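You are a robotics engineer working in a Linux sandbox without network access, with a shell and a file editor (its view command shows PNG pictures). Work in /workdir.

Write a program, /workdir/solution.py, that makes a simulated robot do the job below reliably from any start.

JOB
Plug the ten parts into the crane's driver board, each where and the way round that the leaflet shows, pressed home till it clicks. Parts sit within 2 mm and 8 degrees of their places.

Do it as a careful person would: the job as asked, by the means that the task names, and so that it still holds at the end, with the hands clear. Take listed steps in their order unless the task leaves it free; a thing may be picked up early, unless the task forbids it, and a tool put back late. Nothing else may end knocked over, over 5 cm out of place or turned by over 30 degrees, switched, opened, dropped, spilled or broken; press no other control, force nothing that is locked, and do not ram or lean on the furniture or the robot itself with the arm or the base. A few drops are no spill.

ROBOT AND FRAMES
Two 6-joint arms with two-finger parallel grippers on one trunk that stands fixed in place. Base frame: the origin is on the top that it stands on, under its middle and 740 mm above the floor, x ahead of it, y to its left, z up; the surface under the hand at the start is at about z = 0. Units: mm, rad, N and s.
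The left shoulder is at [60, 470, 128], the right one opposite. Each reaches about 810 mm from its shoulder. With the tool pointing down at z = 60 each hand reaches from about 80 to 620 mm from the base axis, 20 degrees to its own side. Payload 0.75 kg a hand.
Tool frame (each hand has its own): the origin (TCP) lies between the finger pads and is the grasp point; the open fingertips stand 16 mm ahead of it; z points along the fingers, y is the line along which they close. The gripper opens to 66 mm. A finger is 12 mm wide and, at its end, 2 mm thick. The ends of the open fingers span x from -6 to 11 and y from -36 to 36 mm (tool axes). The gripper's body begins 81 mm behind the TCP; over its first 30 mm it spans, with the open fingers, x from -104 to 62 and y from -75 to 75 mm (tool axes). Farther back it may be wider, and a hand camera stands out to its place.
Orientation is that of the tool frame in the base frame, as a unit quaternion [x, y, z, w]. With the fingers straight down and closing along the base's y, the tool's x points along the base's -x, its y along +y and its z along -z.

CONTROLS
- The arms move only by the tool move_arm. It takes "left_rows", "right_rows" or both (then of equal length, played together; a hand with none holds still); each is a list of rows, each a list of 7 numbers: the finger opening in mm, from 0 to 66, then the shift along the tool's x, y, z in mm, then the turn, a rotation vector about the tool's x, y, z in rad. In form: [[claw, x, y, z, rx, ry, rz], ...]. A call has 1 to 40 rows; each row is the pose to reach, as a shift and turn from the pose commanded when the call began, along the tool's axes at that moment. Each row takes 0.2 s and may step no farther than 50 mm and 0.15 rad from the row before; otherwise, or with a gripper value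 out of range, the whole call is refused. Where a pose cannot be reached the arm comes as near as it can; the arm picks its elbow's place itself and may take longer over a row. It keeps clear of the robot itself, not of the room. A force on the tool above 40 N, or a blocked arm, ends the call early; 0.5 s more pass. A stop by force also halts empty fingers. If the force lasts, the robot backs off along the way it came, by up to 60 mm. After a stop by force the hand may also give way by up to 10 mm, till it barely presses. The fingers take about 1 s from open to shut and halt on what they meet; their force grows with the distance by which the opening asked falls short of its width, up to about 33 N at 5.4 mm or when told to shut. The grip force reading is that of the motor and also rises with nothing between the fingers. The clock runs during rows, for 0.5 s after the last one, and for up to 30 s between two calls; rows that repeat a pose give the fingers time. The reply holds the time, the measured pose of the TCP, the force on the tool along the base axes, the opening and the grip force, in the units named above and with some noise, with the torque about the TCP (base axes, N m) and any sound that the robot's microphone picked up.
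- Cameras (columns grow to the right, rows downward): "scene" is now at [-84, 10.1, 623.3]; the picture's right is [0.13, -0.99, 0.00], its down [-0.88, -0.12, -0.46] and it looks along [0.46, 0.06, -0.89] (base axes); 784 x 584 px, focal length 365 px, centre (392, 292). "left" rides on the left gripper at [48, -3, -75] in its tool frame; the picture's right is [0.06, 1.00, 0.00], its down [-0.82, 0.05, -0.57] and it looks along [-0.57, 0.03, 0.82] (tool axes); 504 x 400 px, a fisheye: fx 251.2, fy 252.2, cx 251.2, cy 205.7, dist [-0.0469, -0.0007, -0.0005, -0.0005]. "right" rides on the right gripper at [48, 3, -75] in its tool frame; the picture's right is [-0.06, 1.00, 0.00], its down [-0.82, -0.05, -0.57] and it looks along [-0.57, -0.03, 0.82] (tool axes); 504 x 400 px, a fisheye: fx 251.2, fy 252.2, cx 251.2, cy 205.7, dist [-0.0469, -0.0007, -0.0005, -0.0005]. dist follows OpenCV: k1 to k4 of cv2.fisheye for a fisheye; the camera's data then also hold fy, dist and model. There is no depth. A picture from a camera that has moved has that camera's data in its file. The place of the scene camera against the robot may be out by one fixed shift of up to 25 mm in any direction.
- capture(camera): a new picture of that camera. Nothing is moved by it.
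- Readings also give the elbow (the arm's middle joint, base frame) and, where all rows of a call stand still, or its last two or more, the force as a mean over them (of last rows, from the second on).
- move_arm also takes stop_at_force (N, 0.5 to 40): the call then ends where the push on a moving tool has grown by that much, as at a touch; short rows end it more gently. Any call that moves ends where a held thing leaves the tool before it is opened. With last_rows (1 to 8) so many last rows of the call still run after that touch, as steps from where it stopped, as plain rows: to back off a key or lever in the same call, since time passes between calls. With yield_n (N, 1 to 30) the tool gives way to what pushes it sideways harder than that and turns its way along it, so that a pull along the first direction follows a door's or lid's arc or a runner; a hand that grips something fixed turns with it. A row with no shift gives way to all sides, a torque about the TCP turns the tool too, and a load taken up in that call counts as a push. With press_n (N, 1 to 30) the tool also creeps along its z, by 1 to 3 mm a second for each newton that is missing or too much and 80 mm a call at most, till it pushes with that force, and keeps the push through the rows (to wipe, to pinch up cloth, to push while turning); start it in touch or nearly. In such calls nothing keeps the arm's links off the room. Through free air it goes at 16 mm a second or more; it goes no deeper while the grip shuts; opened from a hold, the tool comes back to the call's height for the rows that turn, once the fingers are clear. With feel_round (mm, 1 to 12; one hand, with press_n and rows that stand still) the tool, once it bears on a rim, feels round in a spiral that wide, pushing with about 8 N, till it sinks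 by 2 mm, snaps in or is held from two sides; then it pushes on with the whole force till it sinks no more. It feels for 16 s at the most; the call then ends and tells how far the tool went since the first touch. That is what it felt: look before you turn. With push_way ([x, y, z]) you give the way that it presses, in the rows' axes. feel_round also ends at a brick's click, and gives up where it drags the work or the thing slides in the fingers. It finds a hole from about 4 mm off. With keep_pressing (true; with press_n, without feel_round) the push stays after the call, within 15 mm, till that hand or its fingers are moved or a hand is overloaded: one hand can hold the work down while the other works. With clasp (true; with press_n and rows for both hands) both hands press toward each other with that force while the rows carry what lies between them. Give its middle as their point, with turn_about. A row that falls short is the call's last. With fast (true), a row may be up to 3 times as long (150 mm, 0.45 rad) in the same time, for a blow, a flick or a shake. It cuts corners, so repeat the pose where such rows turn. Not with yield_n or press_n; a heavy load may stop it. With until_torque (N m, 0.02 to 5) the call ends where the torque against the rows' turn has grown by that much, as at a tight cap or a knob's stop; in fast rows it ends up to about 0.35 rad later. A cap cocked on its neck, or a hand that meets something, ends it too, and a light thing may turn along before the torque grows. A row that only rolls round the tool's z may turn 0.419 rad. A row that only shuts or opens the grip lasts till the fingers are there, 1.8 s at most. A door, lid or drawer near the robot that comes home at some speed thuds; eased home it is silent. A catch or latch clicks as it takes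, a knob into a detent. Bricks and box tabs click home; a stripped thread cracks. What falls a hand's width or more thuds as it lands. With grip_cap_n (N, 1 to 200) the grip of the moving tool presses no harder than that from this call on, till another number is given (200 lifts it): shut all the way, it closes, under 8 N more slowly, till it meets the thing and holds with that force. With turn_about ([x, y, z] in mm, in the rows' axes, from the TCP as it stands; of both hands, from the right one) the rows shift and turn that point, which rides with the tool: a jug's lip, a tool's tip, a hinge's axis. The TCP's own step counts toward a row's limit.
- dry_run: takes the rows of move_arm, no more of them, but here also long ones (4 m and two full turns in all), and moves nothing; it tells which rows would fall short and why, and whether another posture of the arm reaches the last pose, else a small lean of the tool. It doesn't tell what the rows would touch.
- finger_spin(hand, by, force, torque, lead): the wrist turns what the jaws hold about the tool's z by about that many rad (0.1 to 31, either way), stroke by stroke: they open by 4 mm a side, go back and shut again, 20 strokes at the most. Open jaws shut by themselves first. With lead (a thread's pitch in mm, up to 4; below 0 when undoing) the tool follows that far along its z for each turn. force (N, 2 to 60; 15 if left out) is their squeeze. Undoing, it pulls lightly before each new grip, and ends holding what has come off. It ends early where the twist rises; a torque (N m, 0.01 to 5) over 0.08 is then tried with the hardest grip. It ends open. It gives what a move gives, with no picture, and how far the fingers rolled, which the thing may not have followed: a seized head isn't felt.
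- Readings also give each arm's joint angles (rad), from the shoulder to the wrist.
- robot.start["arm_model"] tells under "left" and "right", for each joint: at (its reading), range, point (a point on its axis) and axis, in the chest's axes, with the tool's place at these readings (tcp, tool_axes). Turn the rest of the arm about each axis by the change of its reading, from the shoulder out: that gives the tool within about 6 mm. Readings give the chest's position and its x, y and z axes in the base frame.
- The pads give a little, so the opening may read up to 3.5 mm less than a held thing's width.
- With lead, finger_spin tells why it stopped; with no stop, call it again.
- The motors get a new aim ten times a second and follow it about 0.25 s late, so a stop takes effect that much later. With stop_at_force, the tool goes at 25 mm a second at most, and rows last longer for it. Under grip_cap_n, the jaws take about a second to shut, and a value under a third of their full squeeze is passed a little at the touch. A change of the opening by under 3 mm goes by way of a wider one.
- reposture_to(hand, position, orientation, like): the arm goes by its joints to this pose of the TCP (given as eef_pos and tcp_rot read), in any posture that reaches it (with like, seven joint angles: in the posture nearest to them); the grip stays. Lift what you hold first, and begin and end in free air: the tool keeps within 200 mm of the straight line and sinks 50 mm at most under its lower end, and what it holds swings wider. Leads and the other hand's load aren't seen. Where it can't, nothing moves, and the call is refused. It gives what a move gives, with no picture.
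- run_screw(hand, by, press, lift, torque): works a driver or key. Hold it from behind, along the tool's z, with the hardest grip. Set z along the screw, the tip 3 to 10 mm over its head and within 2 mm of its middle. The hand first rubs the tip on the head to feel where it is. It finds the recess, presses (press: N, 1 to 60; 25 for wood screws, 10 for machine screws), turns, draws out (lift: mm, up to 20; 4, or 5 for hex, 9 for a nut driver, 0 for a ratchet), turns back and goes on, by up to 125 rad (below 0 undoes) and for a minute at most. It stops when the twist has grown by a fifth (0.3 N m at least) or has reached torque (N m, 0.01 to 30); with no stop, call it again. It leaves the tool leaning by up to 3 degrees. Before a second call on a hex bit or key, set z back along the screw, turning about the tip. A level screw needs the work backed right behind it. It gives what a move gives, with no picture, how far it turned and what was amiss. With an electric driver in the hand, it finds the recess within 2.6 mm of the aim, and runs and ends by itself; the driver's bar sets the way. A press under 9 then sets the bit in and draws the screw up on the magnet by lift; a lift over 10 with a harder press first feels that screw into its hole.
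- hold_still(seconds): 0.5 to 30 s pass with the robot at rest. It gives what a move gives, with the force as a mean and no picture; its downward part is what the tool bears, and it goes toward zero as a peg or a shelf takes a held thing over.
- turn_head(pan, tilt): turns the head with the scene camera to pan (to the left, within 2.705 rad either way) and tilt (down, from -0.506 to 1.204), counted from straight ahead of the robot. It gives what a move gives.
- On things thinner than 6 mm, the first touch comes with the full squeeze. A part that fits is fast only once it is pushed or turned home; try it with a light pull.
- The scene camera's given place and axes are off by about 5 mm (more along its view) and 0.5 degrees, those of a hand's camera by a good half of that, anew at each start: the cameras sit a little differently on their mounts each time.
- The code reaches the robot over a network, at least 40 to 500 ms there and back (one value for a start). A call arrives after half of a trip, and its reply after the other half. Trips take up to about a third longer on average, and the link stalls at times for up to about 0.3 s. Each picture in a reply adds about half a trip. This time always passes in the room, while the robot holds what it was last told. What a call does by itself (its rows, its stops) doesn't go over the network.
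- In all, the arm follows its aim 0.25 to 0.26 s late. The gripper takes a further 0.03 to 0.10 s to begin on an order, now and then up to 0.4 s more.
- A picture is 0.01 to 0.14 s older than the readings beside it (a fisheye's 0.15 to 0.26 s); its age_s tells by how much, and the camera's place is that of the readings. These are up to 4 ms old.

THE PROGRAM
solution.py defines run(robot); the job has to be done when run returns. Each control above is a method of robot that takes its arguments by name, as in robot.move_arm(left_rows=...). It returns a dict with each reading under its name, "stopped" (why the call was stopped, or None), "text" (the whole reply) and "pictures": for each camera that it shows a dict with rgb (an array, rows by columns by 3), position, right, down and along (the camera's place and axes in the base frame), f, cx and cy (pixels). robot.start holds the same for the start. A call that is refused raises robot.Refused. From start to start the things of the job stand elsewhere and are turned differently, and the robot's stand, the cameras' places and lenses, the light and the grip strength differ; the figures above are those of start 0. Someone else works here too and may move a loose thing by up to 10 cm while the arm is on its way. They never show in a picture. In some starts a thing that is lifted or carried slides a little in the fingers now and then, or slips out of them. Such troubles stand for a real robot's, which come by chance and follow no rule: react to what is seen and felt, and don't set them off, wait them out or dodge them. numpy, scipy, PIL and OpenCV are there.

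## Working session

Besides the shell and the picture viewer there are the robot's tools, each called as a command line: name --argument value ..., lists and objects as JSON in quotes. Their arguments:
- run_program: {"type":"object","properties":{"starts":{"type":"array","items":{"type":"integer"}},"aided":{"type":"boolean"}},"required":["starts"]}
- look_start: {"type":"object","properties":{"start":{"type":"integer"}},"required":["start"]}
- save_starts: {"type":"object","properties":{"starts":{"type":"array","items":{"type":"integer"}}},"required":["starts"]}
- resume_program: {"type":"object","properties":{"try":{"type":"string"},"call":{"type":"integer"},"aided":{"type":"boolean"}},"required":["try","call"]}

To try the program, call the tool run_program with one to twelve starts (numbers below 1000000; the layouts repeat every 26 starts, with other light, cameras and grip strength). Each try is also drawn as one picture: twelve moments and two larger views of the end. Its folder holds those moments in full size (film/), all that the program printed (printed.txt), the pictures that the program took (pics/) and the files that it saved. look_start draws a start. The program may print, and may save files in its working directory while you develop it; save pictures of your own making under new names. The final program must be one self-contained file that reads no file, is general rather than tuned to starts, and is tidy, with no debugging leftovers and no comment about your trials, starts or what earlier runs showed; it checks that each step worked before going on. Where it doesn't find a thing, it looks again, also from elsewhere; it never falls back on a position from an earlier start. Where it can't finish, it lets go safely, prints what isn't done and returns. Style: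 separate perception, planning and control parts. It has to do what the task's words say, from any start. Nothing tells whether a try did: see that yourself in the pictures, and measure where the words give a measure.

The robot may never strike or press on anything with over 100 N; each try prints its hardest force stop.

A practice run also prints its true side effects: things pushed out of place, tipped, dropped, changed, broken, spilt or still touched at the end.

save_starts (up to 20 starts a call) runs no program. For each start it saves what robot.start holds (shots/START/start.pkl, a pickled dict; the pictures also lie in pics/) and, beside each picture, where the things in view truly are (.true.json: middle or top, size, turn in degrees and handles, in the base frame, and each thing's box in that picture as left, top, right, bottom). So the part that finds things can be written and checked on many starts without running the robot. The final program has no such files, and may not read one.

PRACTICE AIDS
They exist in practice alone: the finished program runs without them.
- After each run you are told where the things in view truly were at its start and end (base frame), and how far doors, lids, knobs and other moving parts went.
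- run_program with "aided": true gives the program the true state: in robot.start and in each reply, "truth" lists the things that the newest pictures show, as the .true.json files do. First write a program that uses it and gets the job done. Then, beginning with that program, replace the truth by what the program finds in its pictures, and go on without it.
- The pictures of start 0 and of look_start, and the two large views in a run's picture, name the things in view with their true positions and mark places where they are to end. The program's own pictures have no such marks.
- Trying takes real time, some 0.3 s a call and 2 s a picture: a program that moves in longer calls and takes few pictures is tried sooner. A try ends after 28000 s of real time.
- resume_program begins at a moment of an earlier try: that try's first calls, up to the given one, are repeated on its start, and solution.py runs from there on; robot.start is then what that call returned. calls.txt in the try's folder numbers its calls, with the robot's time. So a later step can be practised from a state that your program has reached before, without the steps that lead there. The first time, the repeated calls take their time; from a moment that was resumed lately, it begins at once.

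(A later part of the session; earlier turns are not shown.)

run_program --starts '[128,129,130,131,132,133,134,135,136,137,138,151]'

```text
start 128: the program ran to its end; ended at 1042 s after 719 calls; force stops 0; side effects: none; picture: runs/030_start128/film.png
truly, at the start (base frame, mm): processor module middle [286.0, -291.0, 9.0], turned -159.0 degrees; amplifier module middle [153.0, -230.0, 12.0], turned 110.0 degrees; amplifier module middle [393.0, -283.0, 12.0], turned -140.0 degrees; display module middle [364.0, -131.0, 14.0], turned 16.0 degrees; plug-in relay middle [233.0, -179.0, 7.0], turned -106.0 degrees; plug-in relay middle [113.0, -143.0, 14.0], turned 49.0 degrees; flat fuse middle [178.0, -93.0, 3.0], turned 52.0 degrees; short terminal plug middle [469.0, 29.0, 11.0], turned 138.0 degrees; long terminal plug middle [301.0, -32.0, 17.0], turned 39.0 degrees; speed knob middle [532.0, -258.0, 8.0], turned -152.0 degrees; socketed circuit board middle [360.0, 125.0, 17.0], turned -90.0 degrees; blue club t-shirt middle [305.0, -415.0, 31.0], its own corners (two of the hem, then the upper outer ends) [[301.0, -411.0, 31.0], [307.0, -429.0, 1.0], [326.0, -358.0, 1.0], [361.0, -509.0, 1.0]], the middle of its top edge [373.0, -420.0, 2.0], 19% lying open; antistatic parts board middle [360.0, -135.0, 6.0], turned -90.0 degrees; leaflet middle [617.0, -9.0, 133.0], turned -94.0 degrees
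truly, at the end (base frame, mm): processor module middle [332.0, 186.0, 29.0], turned -90.0 degrees; amplifier module middle [332.0, 103.0, 32.0], turned -91.0 degrees; amplifier module middle [332.0, 137.0, 32.0], turned -90.0 degrees; display module middle [360.0, 59.0, 28.0], turned -90.0 degrees; plug-in relay middle [396.0, 131.0, 34.0], turned 90.0 degrees; plug-in relay middle [396.0, 99.0, 34.0], turned 90.0 degrees; flat fuse middle [402.0, 167.0, 30.0], turned 91.0 degrees; short terminal plug middle [402.0, 201.0, 31.0], turned 89.0 degrees; long terminal plug middle [404.0, 57.0, 31.0], turned 90.0 degrees; speed knob middle [318.0, 57.0, 34.0], turned -136.0 degrees; blue club t-shirt middle [305.0, -415.0, 31.0], its own corners (two of the hem, then the upper outer ends) [[301.0, -411.0, 31.0], [307.0, -429.0, 1.0], [326.0, -358.0, 1.0], [361.0, -509.0, 1.0]], the middle of its top edge [373.0, -420.0, 2.0], 19% lying open; socketed circuit board middle [360.0, 125.0, 17.0], turned -90.0 degrees; antistatic parts board middle [360.0, -135.0, 6.0], turned -90.0 degrees; yellow duster middle [285.0, 658.0, 16.0], its own corners [[377.0, 755.0, 18.0], [365.0, 699.0, 16.0], [195.0, 579.0, 1.0], [239.0, 732.0, 1.0]], 33% lying open; blue bench towel middle [145.0, 690.0, 16.0], its own corners [[126.0, 685.0, 1.0], [77.0, 613.0, 2.0], [191.0, 600.0, 1.0], [194.0, 841.0, 1.0]], 39% lying open
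FUSE: the flat fuse is no longer where it was seen
seated 10 cpu 68

start 129: the program ran to its end; ended at 719 s after 529 calls; force stops 0; side effects: none; picture: runs/030_start129/film.png
truly, at the start (base frame, mm): processor module middle [296.0, -207.0, 9.0], turned -2.0 degrees; amplifier module middle [363.0, 46.0, 18.0], turned -12.0 degrees; amplifier module middle [212.0, 18.0, 12.0], turned -144.0 degrees; display module middle [392.0, -46.0, 14.0], turned 174.0 degrees; plug-in relay middle [252.0, -106.0, 20.0], turned -111.0 degrees; plug-in relay middle [447.0, -35.0, 20.0], turned 78.0 degrees; flat fuse middle [184.0, 67.0, 3.0], turned 133.0 degrees; short terminal plug middle [365.0, -181.0, 11.0], turned 92.0 degrees; long terminal plug middle [504.0, -158.0, 11.0], turned -22.0 degrees; speed knob middle [407.0, 7.0, 14.0], turned -25.0 degrees; blue club t-shirt middle [305.0, -315.0, 31.0], its own corners (two of the hem, then the upper outer ends) [[301.0, -311.0, 31.0], [307.0, -329.0, 1.0], [326.0, -258.0, 1.0], [361.0, -409.0, 1.0]], the middle of its top edge [373.0, -320.0, 2.0], 19% lying open; socketed circuit board middle [360.0, 225.0, 17.0], turned -90.0 degrees; antistatic parts board middle [360.0, -35.0, 6.0], turned -90.0 degrees; leaflet middle [625.0, 93.0, 133.0], turned -88.0 degrees
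truly, at the end (base frame, mm): processor module middle [332.0, 286.0, 29.0], turned -90.0 degrees; amplifier module middle [332.0, 237.0, 32.0], turned -90.0 degrees; amplifier module middle [332.0, 203.0, 32.0], turned -90.0 degrees; display module middle [360.0, 159.0, 28.0], turned -89.0 degrees; plug-in relay middle [396.0, 199.0, 34.0], turned -90.0 degrees; plug-in relay middle [396.0, 231.0, 34.0], turned -90.0 degrees; flat fuse middle [402.0, 267.0, 30.0], turned 90.0 degrees; short terminal plug middle [402.0, 301.0, 31.0], turned 90.0 degrees; long terminal plug middle [404.0, 157.0, 31.0], turned 90.0 degrees; speed knob middle [318.0, 157.0, 34.0], turned 94.0 degrees; blue club t-shirt middle [305.0, -315.0, 31.0], its own corners (two of the hem, then the upper outer ends) [[301.0, -311.0, 31.0], [307.0, -329.0, 1.0], [326.0, -258.0, 1.0], [361.0, -409.0, 1.0]], the middle of its top edge [373.0, -320.0, 2.0], 19% lying open; socketed circuit board middle [360.0, 225.0, 17.0], turned -90.0 degrees; antistatic parts board middle [360.0, -35.0, 6.0], turned -90.0 degrees; yellow duster middle [285.0, 758.0, 16.0], its own corners [[377.0, 855.0, 18.0], [365.0, 799.0, 16.0], [195.0, 679.0, 1.0], [239.0, 832.0, 1.0]], 33% lying open; leaflet middle [625.0, 93.0, 133.0], turned -88.0 degrees
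seated 10 cpu 64

start 130: the program ran to its end; ended at 771 s after 545 calls; force stops 0; side effects: none; picture: runs/030_start130/film.png
truly, at the start (base frame, mm): processor module middle [412.0, 52.0, 15.0], turned 108.0 degrees; amplifier module middle [145.0, 26.0, 12.0], turned 148.0 degrees; amplifier module middle [446.0, -176.0, 9.0], turned 158.0 degrees; display module middle [324.0, -89.0, 14.0], turned 149.0 degrees; plug-in relay middle [109.0, -28.0, 14.0], turned -169.0 degrees; plug-in relay middle [240.0, -12.0, 14.0], turned -170.0 degrees; flat fuse middle [553.0, -124.0, 3.0], turned 122.0 degrees; short terminal plug middle [352.0, 68.0, 17.0], turned 143.0 degrees; long terminal plug middle [285.0, -177.0, 7.0], turned 4.0 degrees; speed knob middle [327.0, -19.0, 14.0], turned 12.0 degrees; blue club t-shirt middle [305.0, -315.0, 31.0], its own corners (two of the hem, then the upper outer ends) [[301.0, -311.0, 31.0], [307.0, -329.0, 1.0], [326.0, -258.0, 1.0], [361.0, -409.0, 1.0]], the middle of its top edge [374.0, -319.0, 2.0], 19% lying open; antistatic parts board middle [360.0, -35.0, 6.0], turned -90.0 degrees; socketed circuit board middle [360.0, 225.0, 17.0], turned -90.0 degrees; leaflet middle [601.0, 189.0, 133.0], turned -89.0 degrees
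truly, at the end (base frame, mm): processor module middle [331.0, 286.0, 29.0], turned -90.0 degrees; amplifier module middle [332.0, 203.0, 32.0], turned -90.0 degrees; amplifier module middle [331.0, 237.0, 32.0], turned -90.0 degrees; display module middle [360.0, 159.0, 28.0], turned -90.0 degrees; plug-in relay middle [396.0, 199.0, 34.0], turned 90.0 degrees; plug-in relay middle [396.0, 231.0, 34.0], turned -90.0 degrees; flat fuse middle [401.0, 267.0, 30.0], turned 90.0 degrees; short terminal plug middle [401.0, 301.0, 31.0], turned 90.0 degrees; long terminal plug middle [404.0, 157.0, 31.0], turned -90.0 degrees; speed knob middle [318.0, 157.0, 34.0], turned 27.0 degrees; blue club t-shirt middle [305.0, -315.0, 31.0], its own corners (two of the hem, then the upper outer ends) [[301.0, -311.0, 31.0], [307.0, -329.0, 1.0], [326.0, -258.0, 1.0], [361.0, -409.0, 1.0]], the middle of its top edge [374.0, -319.0, 2.0], 19% lying open; socketed circuit board middle [360.0, 225.0, 17.0], turned -90.0 degrees; leaflet middle [601.0, 189.0, 133.0], turned -89.0 degrees; antistatic parts board middle [360.0, -35.0, 6.0], turned -90.0 degrees; yellow duster middle [285.0, 758.0, 16.0], its own corners [[376.0, 855.0, 18.0], [364.0, 799.0, 16.0], [194.0, 679.0, 1.0], [239.0, 832.0, 1.0]], 33% lying open
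seated 10 cpu 59

start 131: the program ran to its end; ended at 740 s after 473 calls; force stops 0; side effects: none; picture: runs/030_start131/film.png
truly, at the start (base frame, mm): processor module middle [166.0, -77.0, 9.0], turned -85.0 degrees; amplifier module middle [442.0, -111.0, 12.0], turned 64.0 degrees; amplifier module middle [388.0, -128.0, 18.0], turned 5.0 degrees; display module middle [174.0, 4.0, 8.0], turned 77.0 degrees; plug-in relay middle [258.0, -207.0, 14.0], turned 162.0 degrees; plug-in relay middle [434.0, 56.0, 14.0], turned 33.0 degrees; flat fuse middle [390.0, 32.0, 9.0], turned 100.0 degrees; short terminal plug middle [266.0, 26.0, 17.0], turned -25.0 degrees; long terminal plug middle [403.0, -188.0, 11.0], turned 135.0 degrees; speed knob middle [323.0, 40.0, 14.0], turned 176.0 degrees; antistatic parts board middle [310.0, -35.0, 6.0], turned -90.0 degrees; leaflet middle [572.0, 136.0, 133.0], turned -91.0 degrees; socketed circuit board middle [310.0, 225.0, 17.0], turned -90.0 degrees; blue club t-shirt middle [255.0, -315.0, 31.0], its own corners (two of the hem, then the upper outer ends) [[251.0, -311.0, 31.0], [257.0, -329.0, 1.0], [276.0, -258.0, 1.0], [311.0, -409.0, 1.0]], the middle of its top edge [324.0, -319.0, 2.0], 19% lying open
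truly, at the end (base frame, mm): processor module middle [282.0, 286.0, 29.0], turned -90.0 degrees; amplifier module middle [282.0, 237.0, 32.0], turned -90.0 degrees; amplifier module middle [282.0, 203.0, 32.0], turned -90.0 degrees; display module middle [310.0, 159.0, 28.0], turned -90.0 degrees; plug-in relay middle [346.0, 199.0, 34.0], turned -90.0 degrees; plug-in relay middle [346.0, 231.0, 34.0], turned 90.0 degrees; flat fuse middle [352.0, 267.0, 30.0], turned 90.0 degrees; short terminal plug middle [352.0, 301.0, 31.0], turned 90.0 degrees; long terminal plug middle [354.0, 157.0, 31.0], turned -90.0 degrees; speed knob middle [268.0, 157.0, 34.0], turned -149.0 degrees; blue club t-shirt middle [255.0, -315.0, 31.0], its own corners (two of the hem, then the upper outer ends) [[251.0, -311.0, 31.0], [257.0, -329.0, 1.0], [276.0, -258.0, 1.0], [311.0, -409.0, 1.0]], the middle of its top edge [324.0, -319.0, 2.0], 19% lying open; socketed circuit board middle [310.0, 225.0, 17.0], turned -90.0 degrees; leaflet middle [572.0, 136.0, 133.0], turned -91.0 degrees; antistatic parts board middle [310.0, -35.0, 6.0], turned -90.0 degrees; yellow duster middle [235.0, 758.0, 16.0], its own corners [[326.0, 855.0, 18.0], [314.0, 799.0, 16.0], [144.0, 679.0, 1.0], [189.0, 832.0, 1.0]], 33% lying open
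seated 10 cpu 52

start 132: the program ran to its end; ended at 779 s after 573 calls; force stops 0; side effects: none; picture: runs/030_start132/film.png
truly, at the start (base frame, mm): processor module middle [405.0, -48.0, 15.0], turned 14.0 degrees; amplifier module middle [194.0, 35.0, 12.0], turned -147.0 degrees; amplifier module middle [220.0, -165.0, 12.0], turned -168.0 degrees; display module middle [126.0, -93.0, 8.0], turned -142.0 degrees; plug-in relay middle [265.0, -189.0, 20.0], turned 33.0 degrees; plug-in relay middle [393.0, -143.0, 20.0], turned -89.0 degrees; flat fuse middle [242.0, -31.0, 6.0], turned -165.0 degrees; short terminal plug middle [412.0, -237.0, 11.0], turned 16.0 degrees; long terminal plug middle [310.0, 20.0, 17.0], turned -151.0 degrees; speed knob middle [306.0, -30.0, 14.0], turned 78.0 degrees; socketed circuit board middle [360.0, 175.0, 17.0], turned -90.0 degrees; blue club t-shirt middle [305.0, -365.0, 31.0], its own corners (two of the hem, then the upper outer ends) [[301.0, -361.0, 31.0], [307.0, -379.0, 1.0], [326.0, -308.0, 1.0], [361.0, -459.0, 1.0]], the middle of its top edge [373.0, -370.0, 2.0], 19% lying open; antistatic parts board middle [360.0, -85.0, 6.0], turned -90.0 degrees; leaflet middle [605.0, 100.0, 133.0], turned -94.0 degrees
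truly, at the end (base frame, mm): processor module middle [331.0, 236.0, 29.0], turned -90.0 degrees; amplifier module middle [331.0, 154.0, 32.0], turned -90.0 degrees; amplifier module middle [331.0, 188.0, 32.0], turned -90.0 degrees; display module middle [359.0, 110.0, 28.0], turned -90.0 degrees; plug-in relay middle [395.0, 181.0, 34.0], turned 90.0 degrees; plug-in relay middle [395.0, 149.0, 34.0], turned 90.0 degrees; flat fuse middle [401.0, 217.0, 30.0], turned 90.0 degrees; short terminal plug middle [401.0, 251.0, 31.0], turned 90.0 degrees; long terminal plug middle [403.0, 107.0, 31.0], turned -90.0 degrees; speed knob middle [317.0, 108.0, 34.0], turned 94.0 degrees; blue club t-shirt middle [305.0, -365.0, 31.0], its own corners (two of the hem, then the upper outer ends) [[301.0, -361.0, 31.0], [307.0, -379.0, 1.0], [326.0, -308.0, 1.0], [361.0, -459.0, 1.0]], the middle of its top edge [373.0, -370.0, 2.0], 19% lying open; socketed circuit board middle [359.0, 176.0, 17.0], turned -90.0 degrees; antistatic parts board middle [360.0, -85.0, 6.0], turned -90.0 degrees; yellow duster middle [285.0, 708.0, 16.0], its own corners [[377.0, 805.0, 18.0], [365.0, 749.0, 16.0], [195.0, 629.0, 1.0], [239.0, 782.0, 1.0]], 33% lying open; blue bench towel middle [145.0, 740.0, 16.0], its own corners [[126.0, 735.0, 1.0], [77.0, 663.0, 2.0], [191.0, 650.0, 1.0], [194.0, 891.0, 1.0]], 39% lying open; leaflet middle [605.0, 100.0, 133.0], turned -94.0 degrees
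seated 10 cpu 71

start 133: the program ran to its end; ended at 867 s after 725 calls; force stops 0; side effects: none; picture: runs/030_start133/film.png
truly, at the start (base frame, mm): processor module middle [184.0, -63.0, 9.0], turned 47.0 degrees; amplifier module middle [250.0, -281.0, 11.0], turned -92.0 degrees; amplifier module middle [478.0, -50.0, 12.0], turned -92.0 degrees; display module middle [194.0, -138.0, 8.0], turned -33.0 degrees; plug-in relay middle [327.0, -93.0, 20.0], turned 160.0 degrees; plug-in relay middle [396.0, -1.0, 16.0], turned 176.0 degrees; flat fuse middle [254.0, -14.0, 7.0], turned -158.0 degrees; short terminal plug middle [452.0, -269.0, 7.0], turned -102.0 degrees; long terminal plug middle [387.0, -156.0, 17.0], turned 171.0 degrees; speed knob middle [479.0, -127.0, 11.0], turned -179.0 degrees; socketed circuit board middle [360.0, 125.0, 17.0], turned -90.0 degrees; antistatic parts board middle [360.0, -135.0, 6.0], turned -90.0 degrees; leaflet middle [622.0, 88.0, 133.0], turned -87.0 degrees; blue club t-shirt middle [305.0, -415.0, 31.0], its own corners (two of the hem, then the upper outer ends) [[301.0, -411.0, 31.0], [307.0, -429.0, 1.0], [326.0, -358.0, 1.0], [361.0, -509.0, 1.0]], the middle of its top edge [374.0, -419.0, 2.0], 19% lying open
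truly, at the end (base frame, mm): processor module middle [332.0, 186.0, 29.0], turned -90.0 degrees; amplifier module middle [332.0, 103.0, 32.0], turned -90.0 degrees; amplifier module middle [332.0, 137.0, 32.0], turned -90.0 degrees; display module middle [360.0, 59.0, 28.0], turned -90.0 degrees; plug-in relay middle [396.0, 99.0, 34.0], turned -90.0 degrees; plug-in relay middle [396.0, 131.0, 34.0], turned -90.0 degrees; flat fuse middle [402.0, 167.0, 30.0], turned 90.0 degrees; short terminal plug middle [402.0, 201.0, 31.0], turned 90.0 degrees; long terminal plug middle [404.0, 57.0, 31.0], turned -90.0 degrees; speed knob middle [318.0, 57.0, 34.0], turned -91.0 degrees; blue club t-shirt middle [305.0, -415.0, 31.0], its own corners (two of the hem, then the upper outer ends) [[301.0, -411.0, 31.0], [307.0, -429.0, 1.0], [326.0, -358.0, 1.0], [361.0, -509.0, 1.0]], the middle of its top edge [374.0, -419.0, 2.0], 19% lying open; socketed circuit board middle [360.0, 125.0, 17.0], turned -90.0 degrees; antistatic parts board middle [359.0, -135.0, 6.0], turned -90.0 degrees; yellow duster middle [285.0, 658.0, 16.0], its own corners [[376.0, 755.0, 18.0], [364.0, 699.0, 16.0], [195.0, 579.0, 1.0], [239.0, 732.0, 1.0]], 33% lying open; blue bench towel middle [145.0, 690.0, 16.0], its own corners [[125.0, 685.0, 1.0], [77.0, 613.0, 2.0], [191.0, 600.0, 1.0], [194.0, 841.0, 1.0]], 39% lying open; leaflet middle [622.0, 88.0, 133.0], turned -87.0 degrees
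seated 10 cpu 72

start 134: the program ran to its end; ended at 722 s after 523 calls; force stops 0; side effects: none; picture: runs/030_start134/film.png
truly, at the start (base frame, mm): processor module middle [77.0, -27.0, 9.0], turned -75.0 degrees; amplifier module middle [278.0, -170.0, 9.0], turned 129.0 degrees; amplifier module middle [383.0, -88.0, 18.0], turned 129.0 degrees; display module middle [244.0, 37.0, 14.0], turned -106.0 degrees; plug-in relay middle [264.0, -22.0, 20.0], turned -172.0 degrees; plug-in relay middle [409.0, 35.0, 20.0], turned -113.0 degrees; flat fuse middle [438.0, -52.0, 3.0], turned -117.0 degrees; short terminal plug middle [438.0, 188.0, 11.0], turned -100.0 degrees; long terminal plug middle [416.0, -160.0, 14.0], turned -64.0 degrees; speed knob middle [239.0, 87.0, 12.0], turned 83.0 degrees; socketed circuit board middle [310.0, 225.0, 17.0], turned -90.0 degrees; blue club t-shirt middle [255.0, -315.0, 31.0], its own corners (two of the hem, then the upper outer ends) [[251.0, -311.0, 31.0], [257.0, -329.0, 1.0], [276.0, -258.0, 1.0], [311.0, -409.0, 1.0]], the middle of its top edge [323.0, -320.0, 2.0], 19% lying open; antistatic parts board middle [310.0, -35.0, 6.0], turned -90.0 degrees; leaflet middle [577.0, 77.0, 133.0], turned -91.0 degrees
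truly, at the end (base frame, mm): processor module middle [282.0, 286.0, 29.0], turned -90.0 degrees; amplifier module middle [282.0, 203.0, 32.0], turned -90.0 degrees; amplifier module middle [282.0, 237.0, 32.0], turned -91.0 degrees; display module middle [310.0, 159.0, 28.0], turned -90.0 degrees; plug-in relay middle [346.0, 231.0, 34.0], turned -90.0 degrees; plug-in relay middle [346.0, 199.0, 34.0], turned -90.0 degrees; flat fuse middle [352.0, 267.0, 30.0], turned 90.0 degrees; short terminal plug middle [352.0, 301.0, 31.0], turned -90.0 degrees; long terminal plug middle [354.0, 157.0, 31.0], turned 90.0 degrees; speed knob middle [268.0, 157.0, 34.0], turned 114.0 degrees; blue club t-shirt middle [255.0, -315.0, 31.0], its own corners (two of the hem, then the upper outer ends) [[251.0, -311.0, 31.0], [257.0, -329.0, 1.0], [276.0, -258.0, 1.0], [311.0, -409.0, 1.0]], the middle of its top edge [323.0, -320.0, 2.0], 19% lying open; socketed circuit board middle [310.0, 225.0, 17.0], turned -90.0 degrees; antistatic parts board middle [310.0, -35.0, 6.0], turned -90.0 degrees; yellow duster middle [235.0, 758.0, 16.0], its own corners [[327.0, 855.0, 18.0], [315.0, 799.0, 16.0], [145.0, 679.0, 1.0], [189.0, 832.0, 1.0]], 33% lying open; leaflet middle [577.0, 77.0, 133.0], turned -91.0 degrees
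seated 10 cpu 66

start 135: the program ran to its end; ended at 840 s after 516 calls; force stops 0; side effects: none; picture: runs/030_start135/film.png
truly, at the start (base frame, mm): processor module middle [486.0, -51.0, 9.0], turned -100.0 degrees; amplifier module middle [208.0, 48.0, 12.0], turned -72.0 degrees; amplifier module middle [439.0, -236.0, 12.0], turned 159.0 degrees; display module middle [290.0, -188.0, 8.0], turned -19.0 degrees; plug-in relay middle [540.0, -110.0, 14.0], turned 178.0 degrees; plug-in relay middle [463.0, 100.0, 7.0], turned -146.0 degrees; flat fuse middle [404.0, -25.0, 9.0], turned -112.0 degrees; short terminal plug middle [393.0, 52.0, 17.0], turned 123.0 degrees; long terminal plug middle [135.0, -43.0, 11.0], turned -36.0 degrees; speed knob middle [319.0, -87.0, 14.0], turned 138.0 degrees; antistatic parts board middle [360.0, -35.0, 6.0], turned -90.0 degrees; socketed circuit board middle [360.0, 225.0, 17.0], turned -90.0 degrees; blue club t-shirt middle [305.0, -315.0, 31.0], its own corners (two of the hem, then the upper outer ends) [[301.0, -311.0, 31.0], [307.0, -329.0, 1.0], [326.0, -258.0, 1.0], [361.0, -409.0, 1.0]], the middle of its top edge [374.0, -319.0, 2.0], 19% lying open; leaflet middle [623.0, 166.0, 133.0], turned -90.0 degrees
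truly, at the end (base frame, mm): processor module middle [332.0, 286.0, 29.0], turned -90.0 degrees; amplifier module middle [332.0, 237.0, 32.0], turned -90.0 degrees; amplifier module middle [332.0, 203.0, 32.0], turned -90.0 degrees; display module middle [360.0, 159.0, 28.0], turned -90.0 degrees; plug-in relay middle [396.0, 231.0, 34.0], turned -90.0 degrees; plug-in relay middle [396.0, 199.0, 34.0], turned -90.0 degrees; flat fuse middle [402.0, 267.0, 30.0], turned 90.0 degrees; short terminal plug middle [402.0, 301.0, 31.0], turned 91.0 degrees; long terminal plug middle [404.0, 157.0, 31.0], turned -90.0 degrees; speed knob middle [318.0, 157.0, 34.0], turned 165.0 degrees; blue club t-shirt middle [305.0, -315.0, 31.0], its own corners (two of the hem, then the upper outer ends) [[301.0, -311.0, 31.0], [307.0, -329.0, 1.0], [326.0, -258.0, 1.0], [361.0, -409.0, 1.0]], the middle of its top edge [374.0, -319.0, 2.0], 19% lying open; socketed circuit board middle [360.0, 225.0, 17.0], turned -90.0 degrees; antistatic parts board middle [360.0, -35.0, 6.0], turned -90.0 degrees; leaflet middle [623.0, 166.0, 133.0], turned -90.0 degrees; yellow duster middle [285.0, 758.0, 16.0], its own corners [[376.0, 855.0, 18.0], [364.0, 799.0, 16.0], [194.0, 679.0, 1.0], [239.0, 832.0, 1.0]], 33% lying open
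seated 10 cpu 62

start 136: the program ran to its end; ended at 706 s after 542 calls; force stops 0; side effects: none; picture: runs/030_start136/film.png
truly, at the start (base frame, mm): processor module middle [247.0, -44.0, 15.0], turned -111.0 degrees; amplifier module middle [373.0, -131.0, 18.0], turned -84.0 degrees; amplifier module middle [149.0, -119.0, 12.0], turned -113.0 degrees; display module middle [442.0, -44.0, 14.0], turned 82.0 degrees; plug-in relay middle [314.0, -147.0, 20.0], turned 56.0 degrees; plug-in relay middle [393.0, -194.0, 14.0], turned 51.0 degrees; flat fuse middle [488.0, 38.0, 3.0], turned -114.0 degrees; short terminal plug middle [310.0, 45.0, 17.0], turned 85.0 degrees; long terminal plug middle [310.0, -28.0, 17.0], turned 159.0 degrees; speed knob middle [245.0, 59.0, 14.0], turned 113.0 degrees; socketed circuit board middle [360.0, 225.0, 17.0], turned -90.0 degrees; antistatic parts board middle [350.0, -35.0, 6.0], turned -90.0 degrees; blue club t-shirt middle [305.0, -315.0, 31.0], its own corners (two of the hem, then the upper outer ends) [[301.0, -311.0, 31.0], [307.0, -329.0, 1.0], [326.0, -258.0, 1.0], [361.0, -409.0, 1.0]], the middle of its top edge [374.0, -319.0, 2.0], 19% lying open; leaflet middle [628.0, 128.0, 133.0], turned -90.0 degrees
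truly, at the end (base frame, mm): processor module middle [332.0, 286.0, 29.0], turned -90.0 degrees; amplifier module middle [332.0, 237.0, 32.0], turned -90.0 degrees; amplifier module middle [332.0, 203.0, 32.0], turned -91.0 degrees; display module middle [360.0, 159.0, 28.0], turned -90.0 degrees; plug-in relay middle [396.0, 199.0, 34.0], turned -90.0 degrees; plug-in relay middle [396.0, 231.0, 34.0], turned -90.0 degrees; flat fuse middle [402.0, 267.0, 30.0], turned 90.0 degrees; short terminal plug middle [402.0, 301.0, 31.0], turned 90.0 degrees; long terminal plug middle [404.0, 157.0, 31.0], turned 90.0 degrees; speed knob middle [318.0, 157.0, 34.0], turned 131.0 degrees; blue club t-shirt middle [305.0, -315.0, 31.0], its own corners (two of the hem, then the upper outer ends) [[301.0, -311.0, 31.0], [307.0, -329.0, 1.0], [326.0, -258.0, 1.0], [361.0, -409.0, 1.0]], the middle of its top edge [374.0, -319.0, 2.0], 19% lying open; socketed circuit board middle [360.0, 225.0, 17.0], turned -90.0 degrees; antistatic parts board middle [350.0, -35.0, 6.0], turned -90.0 degrees; yellow duster middle [285.0, 758.0, 16.0], its own corners [[376.0, 855.0, 18.0], [364.0, 799.0, 16.0], [194.0, 679.0, 1.0], [239.0, 832.0, 1.0]], 33% lying open; leaflet middle [628.0, 128.0, 133.0], turned -90.0 degrees
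seated 10 cpu 58

start 137: the program ran to its end; ended at 1025 s after 598 calls; force stops 0; side effects: none; picture: runs/030_start137/film.png
truly, at the start (base frame, mm): processor module middle [459.0, -208.0, 9.0], turned -132.0 degrees; amplifier module middle [315.0, -91.0, 18.0], turned 68.0 degrees; amplifier module middle [208.0, -125.0, 12.0], turned -90.0 degrees; display module middle [304.0, -156.0, 11.0], turned 136.0 degrees; plug-in relay middle [258.0, 69.0, 20.0], turned 87.0 degrees; plug-in relay middle [401.0, -124.0, 20.0], turned -24.0 degrees; flat fuse middle [326.0, 60.0, 9.0], turned -44.0 degrees; short terminal plug middle [224.0, -38.0, 11.0], turned 7.0 degrees; long terminal plug middle [169.0, -52.0, 11.0], turned -21.0 degrees; speed knob middle [404.0, 77.0, 14.0], turned 12.0 degrees; socketed circuit board middle [360.0, 225.0, 17.0], turned -90.0 degrees; antistatic parts board middle [360.0, -35.0, 6.0], turned -90.0 degrees; leaflet middle [614.0, 107.0, 133.0], turned -94.0 degrees; blue club t-shirt middle [305.0, -315.0, 31.0], its own corners (two of the hem, then the upper outer ends) [[301.0, -311.0, 31.0], [307.0, -329.0, 1.0], [326.0, -258.0, 1.0], [361.0, -409.0, 1.0]], the middle of its top edge [373.0, -320.0, 2.0], 19% lying open
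truly, at the end (base frame, mm): processor module middle [332.0, 286.0, 29.0], turned -90.0 degrees; amplifier module middle [332.0, 237.0, 32.0], turned -91.0 degrees; amplifier module middle [332.0, 203.0, 32.0], turned -90.0 degrees; display module middle [360.0, 159.0, 28.0], turned -90.0 degrees; plug-in relay middle [396.0, 199.0, 34.0], turned 90.0 degrees; plug-in relay middle [396.0, 231.0, 34.0], turned 90.0 degrees; flat fuse middle [402.0, 267.0, 30.0], turned 90.0 degrees; short terminal plug middle [402.0, 301.0, 31.0], turned 90.0 degrees; long terminal plug middle [404.0, 157.0, 31.0], turned -90.0 degrees; speed knob middle [318.0, 157.0, 34.0], turned 42.0 degrees; blue club t-shirt middle [305.0, -315.0, 31.0], its own corners (two of the hem, then the upper outer ends) [[301.0, -311.0, 31.0], [307.0, -329.0, 1.0], [326.0, -258.0, 1.0], [361.0, -409.0, 1.0]], the middle of its top edge [373.0, -320.0, 2.0], 19% lying open; socketed circuit board middle [360.0, 225.0, 17.0], turned -90.0 degrees; antistatic parts board middle [360.0, -35.0, 6.0], turned -90.0 degrees; yellow duster middle [285.0, 758.0, 16.0], its own corners [[377.0, 855.0, 18.0], [365.0, 799.0, 16.0], [195.0, 679.0, 1.0], [239.0, 832.0, 1.0]], 33% lying open; leaflet middle [614.0, 107.0, 133.0], turned -94.0 degrees
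HOIST: the amplifier module is not where it was
seated 10 cpu 72

start 138: the program ran to its end; ended at 657 s after 494 calls; force stops 0; side effects: none; picture: runs/030_start138/film.png
truly, at the start (base frame, mm): processor module middle [217.0, 30.0, 9.0], turned 166.0 degrees; amplifier module middle [376.0, 12.0, 18.0], turned -152.0 degrees; amplifier module middle [464.0, -206.0, 12.0], turned 90.0 degrees; display module middle [456.0, -114.0, 14.0], turned -67.0 degrees; plug-in relay middle [219.0, -64.0, 14.0], turned -9.0 degrees; plug-in relay middle [276.0, 30.0, 20.0], turned 83.0 degrees; flat fuse middle [359.0, -169.0, 3.0], turned 28.0 degrees; short terminal plug middle [495.0, -62.0, 11.0], turned 44.0 degrees; long terminal plug middle [355.0, -54.0, 17.0], turned 122.0 degrees; speed knob middle [446.0, 79.0, 14.0], turned 32.0 degrees; blue club t-shirt middle [305.0, -315.0, 31.0], its own corners (two of the hem, then the upper outer ends) [[301.0, -311.0, 31.0], [307.0, -329.0, 1.0], [326.0, -258.0, 1.0], [361.0, -409.0, 1.0]], the middle of its top edge [373.0, -320.0, 2.0], 19% lying open; antistatic parts board middle [360.0, -35.0, 6.0], turned -90.0 degrees; socketed circuit board middle [360.0, 225.0, 17.0], turned -90.0 degrees; leaflet middle [624.0, 121.0, 133.0], turned -91.0 degrees
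truly, at the end (base frame, mm): processor module middle [332.0, 286.0, 29.0], turned -90.0 degrees; amplifier module middle [332.0, 203.0, 32.0], turned -90.0 degrees; amplifier module middle [332.0, 237.0, 32.0], turned -90.0 degrees; display module middle [360.0, 159.0, 28.0], turned -90.0 degrees; plug-in relay middle [396.0, 231.0, 34.0], turned 90.0 degrees; plug-in relay middle [396.0, 199.0, 34.0], turned 90.0 degrees; flat fuse middle [402.0, 267.0, 30.0], turned 90.0 degrees; short terminal plug middle [402.0, 301.0, 31.0], turned 90.0 degrees; long terminal plug middle [404.0, 157.0, 31.0], turned 90.0 degrees; speed knob middle [318.0, 157.0, 34.0], turned 44.0 degrees; blue club t-shirt middle [305.0, -315.0, 31.0], its own corners (two of the hem, then the upper outer ends) [[301.0, -311.0, 31.0], [307.0, -329.0, 1.0], [326.0, -258.0, 1.0], [361.0, -409.0, 1.0]], the middle of its top edge [373.0, -320.0, 2.0], 19% lying open; socketed circuit board middle [360.0, 225.0, 17.0], turned -90.0 degrees; antistatic parts board middle [360.0, -35.0, 6.0], turned -90.0 degrees; leaflet middle [624.0, 121.0, 133.0], turned -91.0 degrees
seated 10 cpu 57

start 151: the program ran to its end; ended at 988 s after 782 calls; force stops 0; side effects: none; picture: runs/030_start151/film.png
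truly, at the start (base frame, mm): processor module middle [335.0, -160.0, 15.0], turned -5.0 degrees; amplifier module middle [384.0, -81.0, 18.0], turned 159.0 degrees; amplifier module middle [234.0, -94.0, 12.0], turned 175.0 degrees; display module middle [204.0, -228.0, 8.0], turned 147.0 degrees; plug-in relay middle [452.0, -52.0, 20.0], turned -21.0 degrees; plug-in relay middle [440.0, -201.0, 20.0], turned -159.0 degrees; flat fuse middle [483.0, -140.0, 3.0], turned 25.0 degrees; short terminal plug middle [326.0, -314.0, 11.0], turned -139.0 degrees; long terminal plug middle [266.0, -280.0, 11.0], turned -164.0 degrees; speed knob middle [496.0, -267.0, 8.0], turned 29.0 degrees; blue club t-shirt middle [305.0, -415.0, 31.0], its own corners (two of the hem, then the upper outer ends) [[301.0, -411.0, 31.0], [307.0, -429.0, 1.0], [326.0, -358.0, 1.0], [361.0, -509.0, 1.0]], the middle of its top edge [373.0, -420.0, 2.0], 19% lying open; socketed circuit board middle [360.0, 125.0, 17.0], turned -90.0 degrees; antistatic parts board middle [360.0, -135.0, 6.0], turned -90.0 degrees; leaflet middle [616.0, 38.0, 133.0], turned -88.0 degrees
truly, at the end (base frame, mm): processor module middle [332.0, 186.0, 29.0], turned -90.0 degrees; amplifier module middle [332.0, 137.0, 32.0], turned -90.0 degrees; amplifier module middle [332.0, 103.0, 32.0], turned -89.0 degrees; display module middle [360.0, 59.0, 28.0], turned -90.0 degrees; plug-in relay middle [396.0, 99.0, 34.0], turned 90.0 degrees; plug-in relay middle [396.0, 131.0, 34.0], turned -90.0 degrees; flat fuse middle [402.0, 167.0, 30.0], turned 90.0 degrees; short terminal plug middle [402.0, 201.0, 31.0], turned -91.0 degrees; long terminal plug middle [404.0, 57.0, 31.0], turned -90.0 degrees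; speed knob middle [318.0, 57.0, 34.0], turned 128.0 degrees; blue club t-shirt middle [305.0, -415.0, 31.0], its own corners (two of the hem, then the upper outer ends) [[301.0, -411.0, 31.0], [307.0, -429.0, 1.0], [326.0, -358.0, 1.0], [361.0, -509.0, 1.0]], the middle of its top edge [373.0, -420.0, 2.0], 19% lying open; socketed circuit board middle [360.0, 125.0, 17.0], turned -90.0 degrees; antistatic parts board middle [360.0, -135.0, 6.0], turned -90.0 degrees; yellow duster middle [285.0, 658.0, 16.0], its own corners [[377.0, 755.0, 18.0], [365.0, 699.0, 16.0], [195.0, 579.0, 1.0], [239.0, 732.0, 1.0]], 33% lying open; blue bench towel middle [145.0, 690.0, 16.0], its own corners [[126.0, 685.0, 1.0], [77.0, 613.0, 2.0], [191.0, 600.0, 1.0], [194.0, 841.0, 1.0]], 39% lying open
CPU: the processor module is not where it was
FUSE: the fingers do not get down beside the flat fuse
FUSE: the flat fuse does not sit in the fingers as it should
seated 10 cpu 84
```

```bash
cd /workdir && cp -r src bak/src030 && ls src && wc -l src/* && cat mk
```

```text
00_head.py
10_shapes.py
11_board_model.py
12_arm_model.py
13_hand_model.py
20_picture.py
21_table.py
22_board.py
23_calibration.py
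24_parts.py
25_bench.py
30_room.py
31_route.py
40_arm.py
41_handling.py
42_seek.py
43_pick.py
44_plug.py
45_job.py
   127 src/00_head.py
   191 src/10_shapes.py
    89 src/11_board_model.py
    49 src/12_arm_model.py
    39 src/13_hand_model.py
    85 src/20_picture.py
   171 src/21_table.py
   113 src/22_board.py
   101 src/23_calibration.py
   352 src/24_parts.py
   122 src/25_bench.py
   111 src/30_room.py
   191 src/31_route.py
   202 src/40_arm.py
   146 src/41_handling.py
    87 src/42_seek.py
    98 src/43_pick.py
   115 src/44_plug.py
   112 src/45_job.py
  2501 total
#!/bin/bash
# ./mk "only=['CPU'],resume='012'"  -> dev solution.py ; ./mk final -> the real one
cd /workdir
if [ "$1" = final ]; then python3 dev/build.py final; else python3 dev/build.py
printf 'import sys; sys.path.insert(0,"/workdir/dev")\nimport harness\ndef run(robot): harness.run(robot,%s)\n' "$1" > solution.py; fi
python3 -c "import sys;sys.path.insert(0,'dev');import sol"
```

```bash
cd /workdir && for s in 151 137 128; do echo == $s; cat runs/030_start$s/printed.txt | head -60; done
```

```text
== 151
CPU: the processor module is not where it was
FUSE: the fingers do not get down beside the flat fuse
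FUSE: the flat fuse does not sit in the fingers as it should
seated 10 cpu 84
== 137
HOIST: the amplifier module is not where it was
seated 10 cpu 72
== 128
FUSE: the flat fuse is no longer where it was seen
seated 10 cpu 68
```

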